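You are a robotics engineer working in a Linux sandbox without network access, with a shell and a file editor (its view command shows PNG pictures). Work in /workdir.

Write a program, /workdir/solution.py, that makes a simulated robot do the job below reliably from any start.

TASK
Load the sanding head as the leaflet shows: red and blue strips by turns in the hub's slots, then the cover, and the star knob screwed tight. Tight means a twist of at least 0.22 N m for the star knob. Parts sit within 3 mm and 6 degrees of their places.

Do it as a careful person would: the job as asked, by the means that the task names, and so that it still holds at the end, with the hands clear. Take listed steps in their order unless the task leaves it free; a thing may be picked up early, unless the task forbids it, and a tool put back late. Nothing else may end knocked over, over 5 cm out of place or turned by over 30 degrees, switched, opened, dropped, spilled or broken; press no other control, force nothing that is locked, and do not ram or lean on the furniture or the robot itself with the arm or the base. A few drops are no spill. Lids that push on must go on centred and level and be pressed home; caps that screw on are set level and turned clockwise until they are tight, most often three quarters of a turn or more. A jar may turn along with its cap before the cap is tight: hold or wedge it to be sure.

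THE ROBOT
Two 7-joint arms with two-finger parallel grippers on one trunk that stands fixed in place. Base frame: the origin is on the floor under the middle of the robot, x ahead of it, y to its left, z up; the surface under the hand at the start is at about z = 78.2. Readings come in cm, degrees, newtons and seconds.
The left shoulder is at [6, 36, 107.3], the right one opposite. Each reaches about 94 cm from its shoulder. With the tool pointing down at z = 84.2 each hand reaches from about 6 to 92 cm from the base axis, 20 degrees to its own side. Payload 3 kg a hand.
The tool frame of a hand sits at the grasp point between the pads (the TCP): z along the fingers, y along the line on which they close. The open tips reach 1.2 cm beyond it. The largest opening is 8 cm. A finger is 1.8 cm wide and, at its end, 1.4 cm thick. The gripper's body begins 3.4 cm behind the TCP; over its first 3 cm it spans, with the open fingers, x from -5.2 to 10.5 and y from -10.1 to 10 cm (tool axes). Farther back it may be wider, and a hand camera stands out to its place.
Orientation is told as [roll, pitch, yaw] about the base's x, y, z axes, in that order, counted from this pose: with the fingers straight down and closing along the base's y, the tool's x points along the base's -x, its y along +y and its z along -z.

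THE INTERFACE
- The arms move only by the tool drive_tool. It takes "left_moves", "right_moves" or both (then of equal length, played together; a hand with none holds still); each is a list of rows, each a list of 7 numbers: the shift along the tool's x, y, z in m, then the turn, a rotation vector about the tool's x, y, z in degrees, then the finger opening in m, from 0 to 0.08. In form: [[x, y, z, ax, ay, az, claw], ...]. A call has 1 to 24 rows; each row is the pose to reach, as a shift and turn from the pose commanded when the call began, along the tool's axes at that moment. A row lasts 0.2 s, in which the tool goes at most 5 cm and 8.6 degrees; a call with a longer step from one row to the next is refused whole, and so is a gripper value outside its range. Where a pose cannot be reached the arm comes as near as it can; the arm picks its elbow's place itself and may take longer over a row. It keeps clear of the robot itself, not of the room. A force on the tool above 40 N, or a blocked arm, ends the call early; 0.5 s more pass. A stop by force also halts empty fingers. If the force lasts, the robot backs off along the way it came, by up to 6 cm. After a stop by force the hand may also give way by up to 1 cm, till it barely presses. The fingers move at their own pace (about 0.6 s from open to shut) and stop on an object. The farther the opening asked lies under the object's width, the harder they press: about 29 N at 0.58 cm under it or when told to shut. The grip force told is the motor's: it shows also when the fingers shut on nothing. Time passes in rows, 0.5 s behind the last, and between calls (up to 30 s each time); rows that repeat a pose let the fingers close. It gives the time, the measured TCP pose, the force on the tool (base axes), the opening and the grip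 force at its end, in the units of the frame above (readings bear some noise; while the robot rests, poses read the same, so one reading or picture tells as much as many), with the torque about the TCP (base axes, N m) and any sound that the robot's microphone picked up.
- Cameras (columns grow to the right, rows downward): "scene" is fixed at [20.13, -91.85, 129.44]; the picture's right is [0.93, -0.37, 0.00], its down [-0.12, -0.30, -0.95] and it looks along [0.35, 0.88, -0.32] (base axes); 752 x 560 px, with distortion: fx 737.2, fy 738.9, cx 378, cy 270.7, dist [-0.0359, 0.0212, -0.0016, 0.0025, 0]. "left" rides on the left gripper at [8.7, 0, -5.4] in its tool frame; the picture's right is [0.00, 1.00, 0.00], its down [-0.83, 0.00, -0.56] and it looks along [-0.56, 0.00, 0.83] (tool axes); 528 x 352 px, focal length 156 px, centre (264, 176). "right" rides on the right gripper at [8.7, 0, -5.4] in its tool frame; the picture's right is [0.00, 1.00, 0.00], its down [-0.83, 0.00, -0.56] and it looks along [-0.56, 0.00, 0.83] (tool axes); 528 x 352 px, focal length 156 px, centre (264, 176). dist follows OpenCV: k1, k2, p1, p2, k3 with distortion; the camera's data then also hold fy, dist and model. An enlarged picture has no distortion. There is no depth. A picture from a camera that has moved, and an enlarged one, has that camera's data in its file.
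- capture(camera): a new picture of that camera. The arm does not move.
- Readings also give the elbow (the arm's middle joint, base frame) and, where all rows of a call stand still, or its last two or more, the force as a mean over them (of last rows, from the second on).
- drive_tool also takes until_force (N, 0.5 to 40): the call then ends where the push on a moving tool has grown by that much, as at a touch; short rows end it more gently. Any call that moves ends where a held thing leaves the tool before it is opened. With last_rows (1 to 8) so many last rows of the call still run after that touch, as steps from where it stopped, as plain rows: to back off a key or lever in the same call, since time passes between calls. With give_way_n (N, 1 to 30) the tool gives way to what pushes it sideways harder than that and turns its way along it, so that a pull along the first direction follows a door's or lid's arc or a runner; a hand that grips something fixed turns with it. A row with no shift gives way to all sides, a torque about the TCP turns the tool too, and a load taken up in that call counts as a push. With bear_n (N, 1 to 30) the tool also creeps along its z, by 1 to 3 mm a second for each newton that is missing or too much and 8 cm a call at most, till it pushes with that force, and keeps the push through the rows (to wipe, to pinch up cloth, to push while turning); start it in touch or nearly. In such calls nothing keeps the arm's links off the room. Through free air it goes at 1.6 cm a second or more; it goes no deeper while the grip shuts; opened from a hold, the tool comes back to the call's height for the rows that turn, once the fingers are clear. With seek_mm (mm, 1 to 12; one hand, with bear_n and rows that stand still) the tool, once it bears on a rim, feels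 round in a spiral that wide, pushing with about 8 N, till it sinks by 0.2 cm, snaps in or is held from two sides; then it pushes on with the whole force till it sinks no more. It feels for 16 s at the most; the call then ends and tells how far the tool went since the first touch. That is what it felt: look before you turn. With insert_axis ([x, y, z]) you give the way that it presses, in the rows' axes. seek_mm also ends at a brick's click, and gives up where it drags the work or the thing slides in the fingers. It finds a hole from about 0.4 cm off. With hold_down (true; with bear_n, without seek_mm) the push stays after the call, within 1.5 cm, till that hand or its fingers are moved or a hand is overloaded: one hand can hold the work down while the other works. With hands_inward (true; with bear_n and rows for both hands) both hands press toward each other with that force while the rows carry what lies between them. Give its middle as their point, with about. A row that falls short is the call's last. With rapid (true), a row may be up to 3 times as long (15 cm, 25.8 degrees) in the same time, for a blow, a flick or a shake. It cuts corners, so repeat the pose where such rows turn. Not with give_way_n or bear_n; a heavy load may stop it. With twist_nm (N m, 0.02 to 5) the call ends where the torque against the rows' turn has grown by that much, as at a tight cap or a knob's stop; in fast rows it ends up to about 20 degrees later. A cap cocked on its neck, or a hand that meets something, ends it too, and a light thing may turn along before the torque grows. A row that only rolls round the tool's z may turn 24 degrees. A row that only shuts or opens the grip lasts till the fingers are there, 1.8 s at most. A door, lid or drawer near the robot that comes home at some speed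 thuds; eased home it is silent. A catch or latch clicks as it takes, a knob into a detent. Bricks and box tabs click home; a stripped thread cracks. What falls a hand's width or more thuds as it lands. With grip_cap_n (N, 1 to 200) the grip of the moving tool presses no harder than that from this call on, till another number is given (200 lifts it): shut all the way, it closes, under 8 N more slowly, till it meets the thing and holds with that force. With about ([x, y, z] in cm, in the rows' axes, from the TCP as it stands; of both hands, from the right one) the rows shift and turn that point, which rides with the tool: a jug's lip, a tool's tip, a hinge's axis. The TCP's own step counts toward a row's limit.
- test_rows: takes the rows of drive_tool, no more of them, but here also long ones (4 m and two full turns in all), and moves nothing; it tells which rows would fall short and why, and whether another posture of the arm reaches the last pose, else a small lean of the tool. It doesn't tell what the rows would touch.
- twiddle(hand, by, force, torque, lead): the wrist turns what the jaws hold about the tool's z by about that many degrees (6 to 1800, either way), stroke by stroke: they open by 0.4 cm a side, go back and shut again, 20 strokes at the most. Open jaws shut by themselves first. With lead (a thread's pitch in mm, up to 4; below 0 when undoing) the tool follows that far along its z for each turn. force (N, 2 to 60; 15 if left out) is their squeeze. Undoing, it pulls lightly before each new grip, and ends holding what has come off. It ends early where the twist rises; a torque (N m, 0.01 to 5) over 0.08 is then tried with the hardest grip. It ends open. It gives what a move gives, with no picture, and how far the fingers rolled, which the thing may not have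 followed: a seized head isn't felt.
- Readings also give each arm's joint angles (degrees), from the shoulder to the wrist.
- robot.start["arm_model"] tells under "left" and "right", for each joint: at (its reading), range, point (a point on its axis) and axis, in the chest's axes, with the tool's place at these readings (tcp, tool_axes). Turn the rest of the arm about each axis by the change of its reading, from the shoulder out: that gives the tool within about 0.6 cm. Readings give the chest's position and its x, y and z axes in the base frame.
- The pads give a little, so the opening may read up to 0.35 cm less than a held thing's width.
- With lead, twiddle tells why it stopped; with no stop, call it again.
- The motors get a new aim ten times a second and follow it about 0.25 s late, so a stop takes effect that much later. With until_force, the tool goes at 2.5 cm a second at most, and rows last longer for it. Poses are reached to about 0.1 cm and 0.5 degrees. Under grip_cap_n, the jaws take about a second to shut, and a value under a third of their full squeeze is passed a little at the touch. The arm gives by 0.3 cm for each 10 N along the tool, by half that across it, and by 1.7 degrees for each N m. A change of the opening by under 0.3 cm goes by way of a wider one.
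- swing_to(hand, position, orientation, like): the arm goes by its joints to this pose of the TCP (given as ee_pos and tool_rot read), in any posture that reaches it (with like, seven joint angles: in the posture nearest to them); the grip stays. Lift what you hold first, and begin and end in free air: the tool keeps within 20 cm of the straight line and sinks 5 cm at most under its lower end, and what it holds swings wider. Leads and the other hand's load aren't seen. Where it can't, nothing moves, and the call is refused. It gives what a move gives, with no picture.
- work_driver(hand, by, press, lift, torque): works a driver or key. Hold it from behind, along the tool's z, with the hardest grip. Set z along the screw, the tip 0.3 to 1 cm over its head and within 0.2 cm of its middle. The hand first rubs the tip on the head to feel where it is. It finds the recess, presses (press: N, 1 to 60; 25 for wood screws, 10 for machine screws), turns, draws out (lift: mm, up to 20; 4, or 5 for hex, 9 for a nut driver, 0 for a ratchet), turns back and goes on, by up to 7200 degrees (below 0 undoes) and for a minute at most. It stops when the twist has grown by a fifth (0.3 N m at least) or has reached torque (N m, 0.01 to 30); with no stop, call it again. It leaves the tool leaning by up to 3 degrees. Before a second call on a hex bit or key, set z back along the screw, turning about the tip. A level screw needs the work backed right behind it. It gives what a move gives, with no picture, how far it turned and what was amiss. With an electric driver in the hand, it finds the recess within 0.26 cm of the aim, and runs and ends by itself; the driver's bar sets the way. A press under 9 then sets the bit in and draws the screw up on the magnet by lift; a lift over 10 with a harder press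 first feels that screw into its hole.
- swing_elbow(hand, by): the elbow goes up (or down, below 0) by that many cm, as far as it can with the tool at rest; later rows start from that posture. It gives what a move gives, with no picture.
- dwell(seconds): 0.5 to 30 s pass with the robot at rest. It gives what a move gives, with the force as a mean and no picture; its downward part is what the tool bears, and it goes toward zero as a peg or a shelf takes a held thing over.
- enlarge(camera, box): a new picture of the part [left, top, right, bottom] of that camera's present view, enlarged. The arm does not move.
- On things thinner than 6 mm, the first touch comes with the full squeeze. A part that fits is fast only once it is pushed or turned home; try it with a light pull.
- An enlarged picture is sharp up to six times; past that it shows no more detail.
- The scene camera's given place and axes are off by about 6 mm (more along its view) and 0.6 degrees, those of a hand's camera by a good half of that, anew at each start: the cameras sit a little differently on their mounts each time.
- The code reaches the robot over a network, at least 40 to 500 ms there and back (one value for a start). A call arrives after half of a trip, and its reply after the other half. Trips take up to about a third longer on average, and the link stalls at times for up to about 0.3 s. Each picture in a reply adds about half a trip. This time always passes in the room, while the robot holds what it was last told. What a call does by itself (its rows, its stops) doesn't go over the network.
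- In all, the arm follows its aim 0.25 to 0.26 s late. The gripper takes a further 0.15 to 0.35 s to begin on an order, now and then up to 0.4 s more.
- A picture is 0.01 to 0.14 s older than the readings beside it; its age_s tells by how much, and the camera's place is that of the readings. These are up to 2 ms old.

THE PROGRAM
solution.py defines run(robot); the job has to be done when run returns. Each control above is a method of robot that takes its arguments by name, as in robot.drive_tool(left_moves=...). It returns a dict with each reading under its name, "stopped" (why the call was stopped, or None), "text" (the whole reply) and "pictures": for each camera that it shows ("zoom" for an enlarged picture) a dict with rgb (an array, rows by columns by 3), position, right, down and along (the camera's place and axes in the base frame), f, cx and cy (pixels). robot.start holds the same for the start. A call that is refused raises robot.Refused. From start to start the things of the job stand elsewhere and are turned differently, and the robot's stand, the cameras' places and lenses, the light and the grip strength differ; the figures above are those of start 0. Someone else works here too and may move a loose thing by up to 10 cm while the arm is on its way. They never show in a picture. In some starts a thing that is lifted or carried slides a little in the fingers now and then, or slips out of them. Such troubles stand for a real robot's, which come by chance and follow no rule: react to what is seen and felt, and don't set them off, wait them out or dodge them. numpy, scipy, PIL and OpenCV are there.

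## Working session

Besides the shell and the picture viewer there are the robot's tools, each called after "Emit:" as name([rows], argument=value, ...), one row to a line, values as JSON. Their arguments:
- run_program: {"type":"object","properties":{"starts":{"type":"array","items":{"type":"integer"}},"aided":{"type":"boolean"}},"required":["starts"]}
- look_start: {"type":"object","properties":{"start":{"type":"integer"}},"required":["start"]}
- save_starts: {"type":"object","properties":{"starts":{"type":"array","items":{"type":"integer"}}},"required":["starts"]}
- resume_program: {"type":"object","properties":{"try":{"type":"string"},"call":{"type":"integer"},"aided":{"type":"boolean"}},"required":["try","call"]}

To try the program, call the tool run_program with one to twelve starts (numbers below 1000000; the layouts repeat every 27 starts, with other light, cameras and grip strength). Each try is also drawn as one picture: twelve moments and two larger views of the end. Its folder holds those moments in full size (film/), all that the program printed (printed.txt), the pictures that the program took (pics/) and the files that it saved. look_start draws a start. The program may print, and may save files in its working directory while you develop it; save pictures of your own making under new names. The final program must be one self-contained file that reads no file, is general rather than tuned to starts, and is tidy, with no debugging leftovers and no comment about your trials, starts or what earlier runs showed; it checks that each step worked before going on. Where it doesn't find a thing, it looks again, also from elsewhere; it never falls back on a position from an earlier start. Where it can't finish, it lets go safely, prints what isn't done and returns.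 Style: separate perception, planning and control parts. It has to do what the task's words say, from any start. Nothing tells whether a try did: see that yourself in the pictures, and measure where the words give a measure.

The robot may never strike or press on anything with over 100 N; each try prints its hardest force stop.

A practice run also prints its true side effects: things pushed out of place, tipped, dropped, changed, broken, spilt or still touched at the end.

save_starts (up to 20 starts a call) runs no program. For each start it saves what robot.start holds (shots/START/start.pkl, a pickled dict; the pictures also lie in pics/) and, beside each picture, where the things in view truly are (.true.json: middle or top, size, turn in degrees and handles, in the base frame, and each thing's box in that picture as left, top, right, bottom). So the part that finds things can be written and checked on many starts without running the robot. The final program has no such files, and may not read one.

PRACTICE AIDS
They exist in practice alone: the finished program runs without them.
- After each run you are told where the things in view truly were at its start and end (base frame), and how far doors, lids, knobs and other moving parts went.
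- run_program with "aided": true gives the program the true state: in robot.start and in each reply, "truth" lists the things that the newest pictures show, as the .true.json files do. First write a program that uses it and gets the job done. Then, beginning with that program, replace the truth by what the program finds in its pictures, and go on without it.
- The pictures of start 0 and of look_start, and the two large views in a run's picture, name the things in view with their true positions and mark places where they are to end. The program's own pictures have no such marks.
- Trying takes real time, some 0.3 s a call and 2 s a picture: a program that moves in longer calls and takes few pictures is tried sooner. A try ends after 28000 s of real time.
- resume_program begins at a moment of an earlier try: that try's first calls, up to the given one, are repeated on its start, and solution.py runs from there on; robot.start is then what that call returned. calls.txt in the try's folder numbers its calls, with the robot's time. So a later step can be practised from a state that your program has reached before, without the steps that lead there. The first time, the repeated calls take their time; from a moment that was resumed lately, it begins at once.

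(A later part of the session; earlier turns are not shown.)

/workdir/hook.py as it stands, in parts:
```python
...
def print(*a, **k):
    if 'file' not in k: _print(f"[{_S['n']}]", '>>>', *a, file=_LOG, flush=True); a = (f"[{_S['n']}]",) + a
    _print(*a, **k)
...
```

View /workdir/runs/037_start115/film.png

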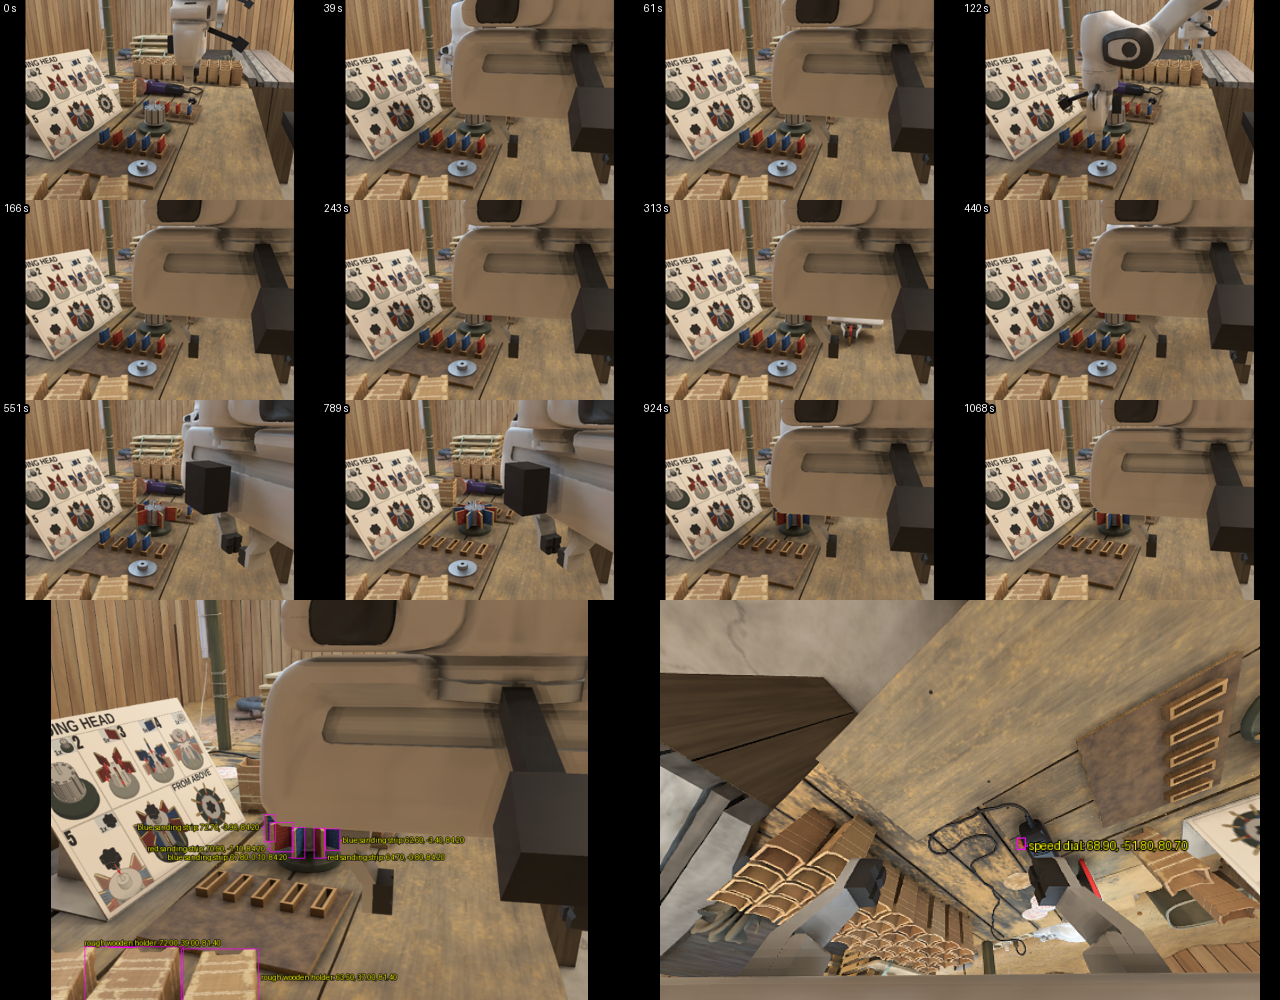

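View /workdir/start0/pics/000_scene.png

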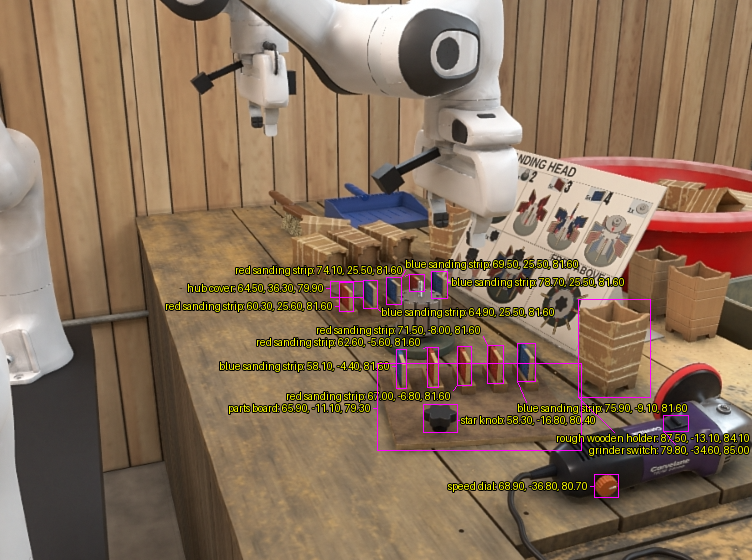

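```bash
cd /workdir; ls runs/037_start115 runs/037_start115/film; ls runs/037_start115/pics | tail -20; tail -45 runs/037_start115/calls.txt | cut -c1-260
```

```text
runs/037_start115:
calls.txt
film
film.png
pics
printed.txt
solution.py

runs/037_start115/film:
00_0s.png
01_39s.png
02_61s.png
03_122s.png
04_166s.png
05_243s.png
06_313s.png
07_440s.png
08_551s.png
09_789s.png
10_924s.png
11_1068s.png
395_zoom.json
395_zoom.png
398_zoom.json
398_zoom.png
400_zoom.json
400_zoom.png
402_zoom.json
402_zoom.png
469_zoom.json
469_zoom.png
471_zoom.json
471_zoom.png
473_zoom.json
473_zoom.png
475_zoom.json
475_zoom.png
477_zoom.json
477_zoom.png
479_zoom.json
479_zoom.png
386 970.6 s drive_tool
387 973.7 s drive_tool
388 975.4 s drive_tool
389 978.2 s drive_tool
390 980.0 s drive_tool
391 983.4 s drive_tool
392 985.1 s drive_tool
393 987.9 s drive_tool
394 989.7 s drive_tool
395 992.9 s drive_tool
396 994.5 s drive_tool
397 997.4 s drive_tool
398 999.3 s drive_tool
399 1002.4 s drive_tool
400 1004.1 s drive_tool
401 1006.9 s drive_tool
402 1008.7 s drive_tool
403 1012.1 s drive_tool
404 1014.3 s drive_tool
405 1015.8 s drive_tool
406 1017.2 s drive_tool
407 1018.7 s drive_tool
408 1020.1 s drive_tool
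409 1021.6 s drive_tool
410 1023.0 s drive_tool
411 1024.7 s drive_tool
412 1026.2 s drive_tool
413 1027.6 s drive_tool
414 1029.0 s drive_tool
415 1031.1 s drive_tool
416 1032.8 s drive_tool
417 1036.1 s drive_tool
418 1036.3 s enlarge
419 1041.2 s drive_tool
420 1041.3 s enlarge
421 1046.3 s drive_tool
422 1046.4 s enlarge
423 1049.7 s drive_tool
424 1049.8 s enlarge
425 1054.7 s drive_tool
426 1054.9 s enlarge
427 1059.8 s drive_tool
428 1060.0 s enlarge
429 1067.2 s drive_tool
430 1068.0 s drive_tool
```

```bash
cd /workdir && cat > last.py <<'E'
import sys,glob
from PIL import Image, ImageDraw
ds=sorted(glob.glob(f'runs/{sys.argv[1]}_start*'))
W,H=400,300
m=Image.new('RGB',(W*4,H*((len(ds)+3)//4)))
for i,d in enumerate(ds):
    p=sorted(glob.glob(d+'/pics/*_zoom.png'))[-2]
    im=Image.open(p).convert('RGB'); im.thumbnail((W,H))
    ImageDraw.Draw(im).text((4,4),d.split('_')[1],fill='yellow')
    m.paste(im,(W*(i%4),H*(i//4)))
m.save('m.png')
E
python last.py 037
```

```text
(no output)
```

View /workdir/m.png

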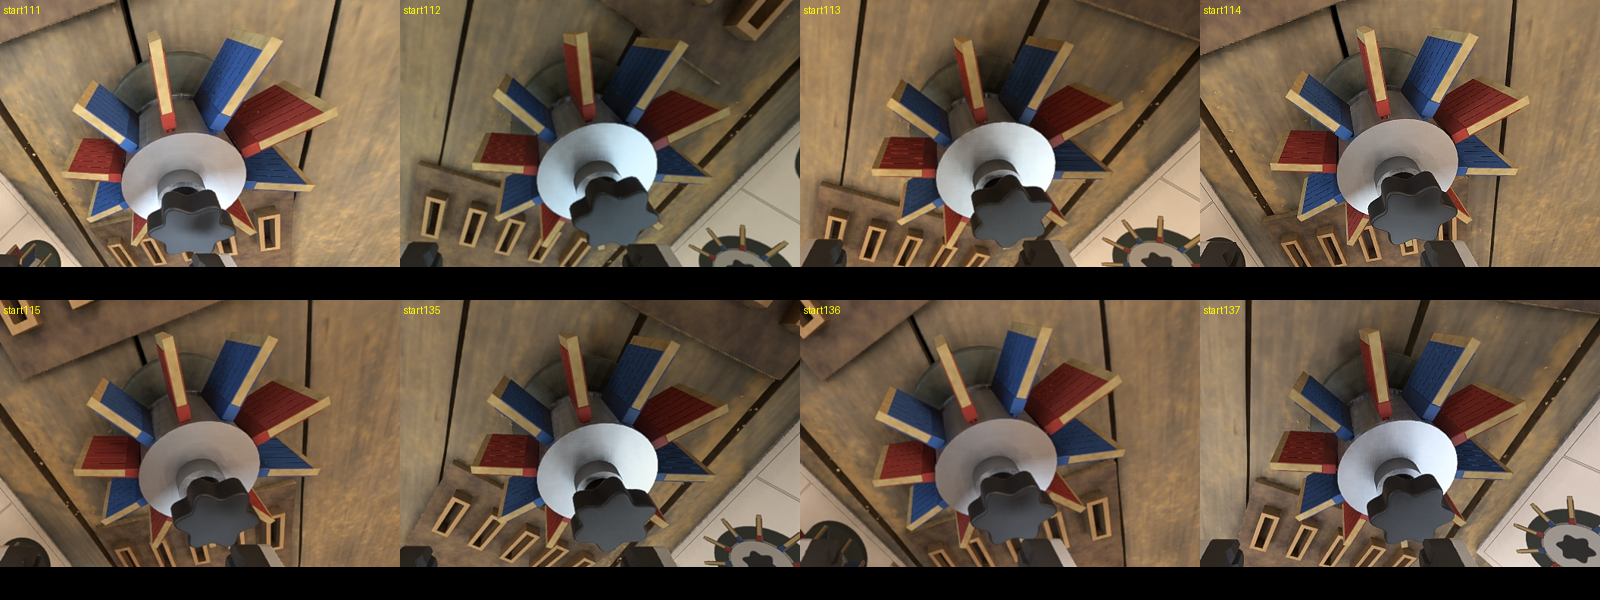

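```bash
cd /workdir && cat hook.py | head -80; grep -il "crack" runs/*/log.txt | head; cat runs/*/log.txt | grep -io "sound[^|]\{0,60\}" | sed 's/[0-9.]\+/N/g' | sort | uniq -c | sort -rn | head
```

```text
# ---- development hook (not part of the final program) ----
import pickle as _pk, time as _tm, sys as _sy, traceback as _tb, io as _io
np.set_printoptions(precision=2, suppress=True, linewidth=170)
_LOG = open('log.txt', 'w'); _T0 = _tm.time(); _S = dict(n=0, t=0, truth=None); _RF = open('rec.pkl', 'wb')
class _Rec(list):
    def append(s, r): _P(_RF).dump(r); _RF.flush(); list.append(s, 0)
_REC = _Rec()
_SH = {'hub': HUB, 'finger': FINGER, 'palm': PALM, **{f's{k}': v for k, v in SHAPES.items()}, **{f'b{k}': v for k, v in BOARDS.items()}}
class _P(_pk.Pickler):
    def persistent_id(self, o):
        if isinstance(o, Shape): return [k for k, v in _SH.items() if v is o][0]
    def reducer_override(self, o):
        if isinstance(o, View): return dict, ([('_', 'View')] + [(k, v) for k, v in o.__dict__.items() if k not in ('lab', 'tones')],)
        if isinstance(o, Thing): return dict, ([('_', 'Thing')] + list(o.__dict__.items()),)
        if isinstance(o, Relief): return dict, ([('_', 'Relief'), ('heights', o.heights.astype(np.float16))],)
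        if isinstance(o, tuple) and hasattr(o, '_fields'): return dict, ([('_', type(o).__name__)] + list(o._asdict().items()),)
        return NotImplemented
def _L(*a): print(f"[{_S['n']} t{_S['t']:.0f} r{_tm.time()-_T0:.0f}]", *a, file=_LOG, flush=True)
def _D(t): return f"{'hub' if t.shape is HUB else NAMES[t.look][:4]} {t.position} yaw {heading(t.pose[:3,0]):.1f} tilt {np.degrees(np.arccos(np.clip(t.pose[2,2],-1,1))):.1f}"
_print = print
def print(*a, **k):
    if 'file' not in k: _print(f"[{_S['n']}]", '>>>', *a, file=_LOG, flush=True); a = (f"[{_S['n']}]",) + a
    _print(*a, **k)
def _true(t):
    name = 'slotted hub' if t.shape is HUB else {RED: 'red', BLUE: 'blue', METAL: 'cover', BLACK: 'knob'}[t.look]
    T = _S['truth']; T = T.get('things') if isinstance(T, dict) else T
    c = [x for x in T or [] if name in x['name']]
    if not c: return ''
    x = min(c, key=lambda x: norm(x['centre'] - t.position)); return f" | err {t.position - x['centre']} true yaw {x['yaw']} tilt {x['tilt']}"
_bf = best_fit
def best_fit(guesses, views, others, slack=FREE, about=None):
    t, f = _bf(guesses, views, others, slack, about); who = _sy._getframe(1).f_code.co_name
    if who == 'track': who = _sy._getframe(2).f_code.co_name + ('+' if len(guesses) > 1 else '')
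    if who not in ('standing_strips',):
        _REC.append(('fit', who, _S['n'], guesses, views, list(others), slack, about, t, _S['truth']))
        d = min((gap(g.pose, t.pose) for g in guesses))
        _L(f'  #{len(_REC)-1} {who}', _D(t), '(%.2f %.2f %.2f)' % tuple(f), 'moved %.2f %.1f' % d + _true(t))
    return t, f
_lp = likely_places
def likely_places(*a):
    r = _lp(*a); _REC.append(('places', '', _S['n'], a, _S['truth'])); _L(f'  #{len(_REC)-1} places', a[0], [(round(float(a),2),*np.round(b,1).tolist()) for a,b in r[:6]]); return r
_rc = recognise
def recognise(*a):
    _REC.append(('recognise', '', _S['n'], a, _S['truth'])); _L(f'  #{len(_REC)-1} recognise'); return _rc(*a)
_nm = next_action
def next_action(bench, look):
    _REC.append(('plan', '', _S['n'], {k: (v.copy() if isinstance(v, (list, dict)) else v) for k, v in bench.__dict__.items()}, look, {s: a.mount_error for s, a in _S['job'].arms.items()}))
    t = _tm.time(); m = _nm(bench, look); t = _tm.time() - t; ln = lambda t: np.degrees(np.arccos(-t[2, 2].clip(-1, 1)))
    stray = [_D(x) for x in bench.loose if x.look in look and not in_pocket(x) and x is not getattr(m, 'thing', None)]
    if isinstance(m, Move):
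        g = m.grasp; t0 = m.start @ g.tool; t1 = m.goal @ g.tool
        _L(f"PLAN #{len(_REC)-1} {m.side} w{g.width:.1f} c{g.cost} {_D(m.thing)} -> {m.place.seat if m.place.seat is not None else _D(m.thing.at(m.goal))} lean {ln(t0):.0f}/{ln(t1):.0f} spare {posture_at(m.side,t0).spare:.1f}/{posture_at(m.side,t1).spare:.1f} roll {roll_of(m.side,t0):.0f}/{roll_of(m.side,t1):.0f} {t:.0f}s", *(['STUCK', stray] if stray else []))
    elif isinstance(m, Carry): _L(f'PLAN #{len(_REC)-1} CARRY', m.side, m.shift, ln(m.tool), f'{t:.0f}s', stray)
    elif m: _L(f"PLAN #{len(_REC)-1} DRAG {m.side} {_D(m.thing)} by {m.shift} lean {ln(m.tool):.0f} {t:.0f}s")
    else: _L(f'PLAN #{len(_REC)-1} none', look, *(['STUCK', stray] if stray else []))
    return m
class _Robot:
    def __init__(s, r): s._r = r; s.start = r.start; s.Refused = r.Refused
    def __getattr__(s, name):
        def call(**k):
            try: o = getattr(s._r, name)(**k)
            except s.Refused as e: _L('REFUSED', name, e); raise
            _S['n'] += 1; _S['t'] = o.get('time_s', _S['t'])
            if o.get('truth'): _S['truth'] = o['truth']
            if name not in ('enlarge', 'capture'):
                side = k.get('hand') or ('left' if 'left_moves' in k else 'right'); f = _sy._getframe(1); who = []
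                L = f.f_back.f_locals; err = ''
                if 'batch' in L: err = np.array(o[side + '_ee_pos']) - L['batch'][-1][:3, 3]
                while f and f.f_code.co_name not in ('work', 'advance', 'complete', 'run'): who += [f.f_code.co_name] * (f.f_code.co_name[0] not in '_<'); f = f.f_back
                _L('   ', '<'.join(who[:3]), side[0], len(k.get(side + '_moves', [])), o[side + '_ee_pos'], 'e', err, 'w', o[side + '_width'], 'F', o[side + '_force'], 'M', o[side + '_moment'], 'q7 %.0f elb %.0f' % (o[side + '_joint angles'][6], o[side + '_elbow'][2]), (o['stopped'] or '')[:50], 'SHORT' if 'out of reach' in o['text'] else '', ' '.join(l for l in o['text'].splitlines() if 'sound' in l.lower() or 'thud' in l or 'click' in l or 'crack' in l or 'felt' in l))
            return o
        return call
_ji = Job.__init__
def _init(self, robot): _ji(self, robot); _S['job'] = self
Job.__init__ = _init
_run = run
def run(robot):
    try: _run(_Robot(robot))
```

```bash
cd /workdir && for s in 100 101 103; do echo == $s; grep -n "bear_n.\{0,4\}20\|twist" runs/032_start$s/log.txt | tail -16 | cut -c1-260; done; for s in 137 111 115; do echo == $s; awk '{print $1,$2,$4}' runs/037_start$s/calls.txt | tail -32 | tr '\n' ';'; echo; done
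```

```text
== 100
== 101
== 103
== 137
322 774.6 drive_tool;323 776.1 drive_tool;324 777.5 drive_tool;325 778.9 drive_tool;326 780.5 drive_tool;327 781.9 drive_tool;328 783.4 drive_tool;329 784.8 drive_tool;330 786.3 drive_tool;331 787.7 drive_tool;332 789.1 drive_tool;333 790.7 drive_tool;334 792.1 drive_tool;335 793.5 drive_tool;336 794.9 drive_tool;337 797.0 drive_tool;338 798.6 drive_tool;339 801.9 drive_tool;340 802.1 enlarge;341 807.0 drive_tool;342 807.1 enlarge;343 812.0 drive_tool;344 812.1 enlarge;345 815.4 drive_tool;346 815.5 enlarge;347 820.4 drive_tool;348 820.5 enlarge;349 825.5 drive_tool;350 825.6 enlarge;351 833.0 drive_tool;352 834.0 drive_tool;353 835.3 swing_elbow;
== 111
332 859.5 drive_tool;333 861.5 drive_tool;334 865.0 drive_tool;335 867.4 drive_tool;336 869.1 drive_tool;337 870.7 drive_tool;338 872.4 drive_tool;339 874.0 drive_tool;340 875.6 drive_tool;341 877.2 drive_tool;342 878.9 drive_tool;343 880.5 drive_tool;344 882.2 drive_tool;345 883.9 drive_tool;346 885.5 drive_tool;347 887.1 drive_tool;348 889.6 drive_tool;349 891.4 drive_tool;350 894.4 drive_tool;351 894.7 enlarge;352 899.9 drive_tool;353 900.2 enlarge;354 905.4 drive_tool;355 905.8 enlarge;356 909.3 drive_tool;357 909.6 enlarge;358 914.9 drive_tool;359 915.2 enlarge;360 920.4 drive_tool;361 920.7 enlarge;362 928.2 drive_tool;363 929.9 drive_tool;
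== 115
399 1002.4 drive_tool;400 1004.1 drive_tool;401 1006.9 drive_tool;402 1008.7 drive_tool;403 1012.1 drive_tool;404 1014.3 drive_tool;405 1015.8 drive_tool;406 1017.2 drive_tool;407 1018.7 drive_tool;408 1020.1 drive_tool;409 1021.6 drive_tool;410 1023.0 drive_tool;411 1024.7 drive_tool;412 1026.2 drive_tool;413 1027.6 drive_tool;414 1029.0 drive_tool;415 1031.1 drive_tool;416 1032.8 drive_tool;417 1036.1 drive_tool;418 1036.3 enlarge;419 1041.2 drive_tool;420 1041.3 enlarge;421 1046.3 drive_tool;422 1046.4 enlarge;423 1049.7 drive_tool;424 1049.8 enlarge;425 1054.7 drive_tool;426 1054.9 enlarge;427 1059.8 drive_tool;428 1060.0 enlarge;429 1067.2 drive_tool;430 1068.0 drive_tool;
```

```bash
cd /workdir && for d in runs/032_start10[0-7] runs/036_*; do echo -n "$(basename $d): "; grep "tighten<" $d/log.txt | sed -E 's/.* w ([0-9.]+) .*M \[[^,]*, [^,]*, ([^]]*)\].*/\2/' | tr '\n' ' '; echo; done; cat runs/*/log.txt | grep -io "thud[^|]\{0,30\}\|click[^|]\{0,30\}\|crack[^|]\{0,30\}" | sort | uniq -c | sort -rn | head; grep "tighten<" runs/032_start100/log.txt | cut -c1-220
```

```text
032_start100: -0.01 0.14 0.11 0.14 0.26 0.36 0.38 0.43 0.48 0.53 0.71 0.79 
032_start101: -0.02 0.1 0.1 0.2 0.17 0.22 0.25 0.38 0.37 0.68 0.62 
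032_start102: -0.06 0.06 0.11 0.15 0.28 0.34 0.26 0.51 0.53 0.51 0.61 0.66 0.03 0.19 0.37 
032_start103: 0.06 0.11 0.18 0.22 0.24 0.35 0.4 0.4 0.51 0.72 0.51 0.96 
032_start104: 0.02 0.08 0.14 0.23 0.15 0.25 0.39 0.33 0.36 0.57 0.65 0.77 
032_start105: -0.01 0.11 0.12 0.2 0.2 0.27 0.35 0.46 0.52 0.62 0.67 
032_start106: -0.04 0.08 0.13 0.19 0.25 0.25 0.25 0.53 0.58 0.63 0.66 
032_start107: -0.04 0.14 0.14 0.22 0.16 0.36 0.41 0.47 0.5 0.56 0.66 0.57 0.58 0.77 
036_start108: -0.03 0.12 0.12 0.19 0.23 0.29 0.29 0.46 0.46 0.56 0.55 0.87 0.66 
036_start110: -0.02 0.05 0.2 0.08 0.26 0.37 0.43 0.42 0.3 0.42 0.59 0.81 0.95 
036_start94: -0.04 0.11 0.1 0.1 0.16 0.25 0.31 0.4 0.36 0.66 0.47 0.67 
036_start95: 0.01 0.15 0.17 0.18 0.22 0.44 0.44 0.37 0.66 0.8 
036_start96: -0.03 0.01 0.18 0.17 0.1 0.31 0.24 0.37 0.33 0.71 0.45 0.63 
036_start97: 0.0 0.11 0.21 0.21 0.32 0.29 0.43 0.48 0.47 0.59 0.62 0.69 
036_start98: 0.03 0.18 0.16 0.19 0.27 0.28 0.31 0.35 0.52 0.72 0.6 0.76 
036_start99: -0.03 0.09 0.11 0.17 0.26 0.17 0.22 0.17 0.65 0.68 
     27 thud
[315 t763 r1039]     tighten<screw_tight r 8 [72.4, 0.08, 90.65] e  w 3.46 F [-8.6, -4.8, 20.2] M [-0.07, 0.18, -0.01] q7 57 elb 122   
[316 t765 r1042]     tighten<screw_tight r 4 [72.41, 0.08, 90.65] e  w 3.46 F [-10.6, -4.1, 19.6] M [0.05, -0.1, 0.14] q7 60 elb 122   
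[317 t766 r1044]     tighten<screw_tight r 4 [72.41, 0.08, 90.64] e  w 3.46 F [-8.5, -3.8, 20.9] M [-0.24, 0.02, 0.11] q7 64 elb 122   
[318 t768 r1047]     tighten<screw_tight r 4 [72.42, 0.08, 90.64] e  w 3.46 F [-8.4, -4.1, 20.5] M [-0.14, 0.2, 0.14] q7 67 elb 122   
[319 t769 r1049]     tighten<screw_tight r 4 [72.42, 0.08, 90.64] e  w 3.46 F [-9.7, -6.5, 21.8] M [-0.27, 0.02, 0.26] q7 70 elb 122   
[320 t770 r1051]     tighten<screw_tight r 4 [72.42, 0.08, 90.64] e  w 3.46 F [-7.5, -3.5, 20.0] M [-0.28, 0.3, 0.36] q7 73 elb 122   
[321 t772 r1054]     tighten<screw_tight r 4 [72.43, 0.08, 90.63] e  w 3.46 F [-8.3, -4.7, 18.7] M [-0.26, -0.04, 0.38] q7 76 elb 122   
[322 t773 r1056]     tighten<screw_tight r 4 [72.43, 0.08, 90.63] e  w 3.46 F [-8.6, -4.8, 19.2] M [-0.22, 0.12, 0.43] q7 80 elb 122   
[323 t775 r1059]     tighten<screw_tight r 4 [72.43, 0.07, 90.62] e  w 3.46 F [-8.7, -4.5, 20.7] M [-0.36, 0.13, 0.48] q7 83 elb 122   
[324 t776 r1062]     tighten<screw_tight r 4 [72.43, 0.08, 90.61] e  w 3.46 F [-7.9, -5.2, 19.6] M [0.04, -0.17, 0.53] q7 86 elb 122   
[325 t777 r1065]     tighten<screw_tight r 4 [72.43, 0.08, 90.6] e  w 3.46 F [-9.0, -6.5, 20.0] M [-0.14, 0.42, 0.71] q7 89 elb 122   
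[326 t779 r1068]     tighten<screw_tight r 4 [72.43, 0.08, 90.6] e  w 3.46 F [-8.8, -4.3, 18.8] M [-0.21, 0.42, 0.79] q7 92 elb 122   
```

```bash
cd /workdir && ls runs/037_start137/pics/*.png | tail -22 | xargs -n1 basename | tr '\n' ' '; python - <<'E'
import glob,json
for p in sorted(glob.glob('/workdir/runs/037_start137/pics/*_zoom.json'))[-22:]:
    j=json.load(open(p)); print(p[-13:], j['position'], j['along'])
E
```

```text
252_zoom.png 254_zoom.png 256_zoom.png 258_zoom.png 263_zoom.png 269_zoom.png 274_zoom.png 277_zoom.png 279_zoom.png 281_zoom.png 286_zoom.png 293_zoom.png 301_zoom.png 303_zoom.png 306_zoom.png 308_zoom.png 387_zoom.png 389_zoom.png 391_zoom.png 393_zoom.png 396_zoom.png 398_zoom.png 252_zoom.json [62.83, -9.88, 96.23] [0.5759, 0.4188, -0.7021]
254_zoom.json [61.68, 6.64, 99.24] [0.4996, -0.268, -0.8237]
256_zoom.json [68.98, -9.28, 99.09] [0.1589, 0.5372, -0.8284]
258_zoom.json [76.2, -3.23, 99.13] [-0.5609, 0.0186, -0.8276]
263_zoom.json [58.83, 31.97, 90.78] [0.2746, -0.4875, -0.8288]
269_zoom.json [65.43, 8.12, 97.74] [0.1421, -0.5426, -0.8279]
274_zoom.json [65.21, 8.27, 98.24] [0.1558, -0.5464, -0.8229]
277_zoom.json [58.5, -1.81, 99.14] [0.4849, 0.2887, -0.8256]
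279_zoom.json [61.7, 7.34, 99.15] [0.1162, -0.5483, -0.8281]
281_zoom.json [75.91, -3.51, 99.03] [-0.5586, 0.0234, -0.8291]
286_zoom.json [56.96, -30.29, 91.4] [0.3723, 0.4139, -0.8307]
293_zoom.json [65.17, -8.19, 98.07] [0.1404, 0.5446, -0.8268]
301_zoom.json [65.49, -7.93, 101.67] [0.1387, 0.5158, -0.8454]
303_zoom.json [61.36, 6.85, 99.35] [0.4898, -0.2718, -0.8283]
306_zoom.json [69.21, -9.33, 99.12] [0.1662, 0.5419, -0.8238]
308_zoom.json [76.22, -3.18, 99.3] [-0.5586, 0.0204, -0.8292]
387_zoom.json [76.17, -3.64, 99.07] [-0.5607, 0.0265, -0.8276]
389_zoom.json [61.91, 7.58, 99.15] [0.1233, -0.5497, -0.8262]
391_zoom.json [58.77, -1.75, 99.22] [0.482, 0.2901, -0.8267]
393_zoom.json [58.9, -2.11, 99.18] [0.4796, 0.286, -0.8295]
396_zoom.json [61.98, 7.19, 99.01] [0.1222, -0.5442, -0.83]
398_zoom.json [76.34, -3.62, 99.16] [-0.5622, 0.0267, -0.8266]
```

```bash
cd /workdir && python - <<'E'
from PIL import Image, ImageDraw
m=Image.new('RGB',(1500,1000))
for i,n in enumerate((258,281,308,387)):
    im=Image.open(f'runs/037_start137/pics/{n}_zoom.png').convert('RGB'); im=im.resize((750,500))
    ImageDraw.Draw(im).text((4,4),str(n),fill='yellow'); m.paste(im,(750*(i%2),500*(i//2)))
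m.save('m.png')
E
```

```text
(no output)
```

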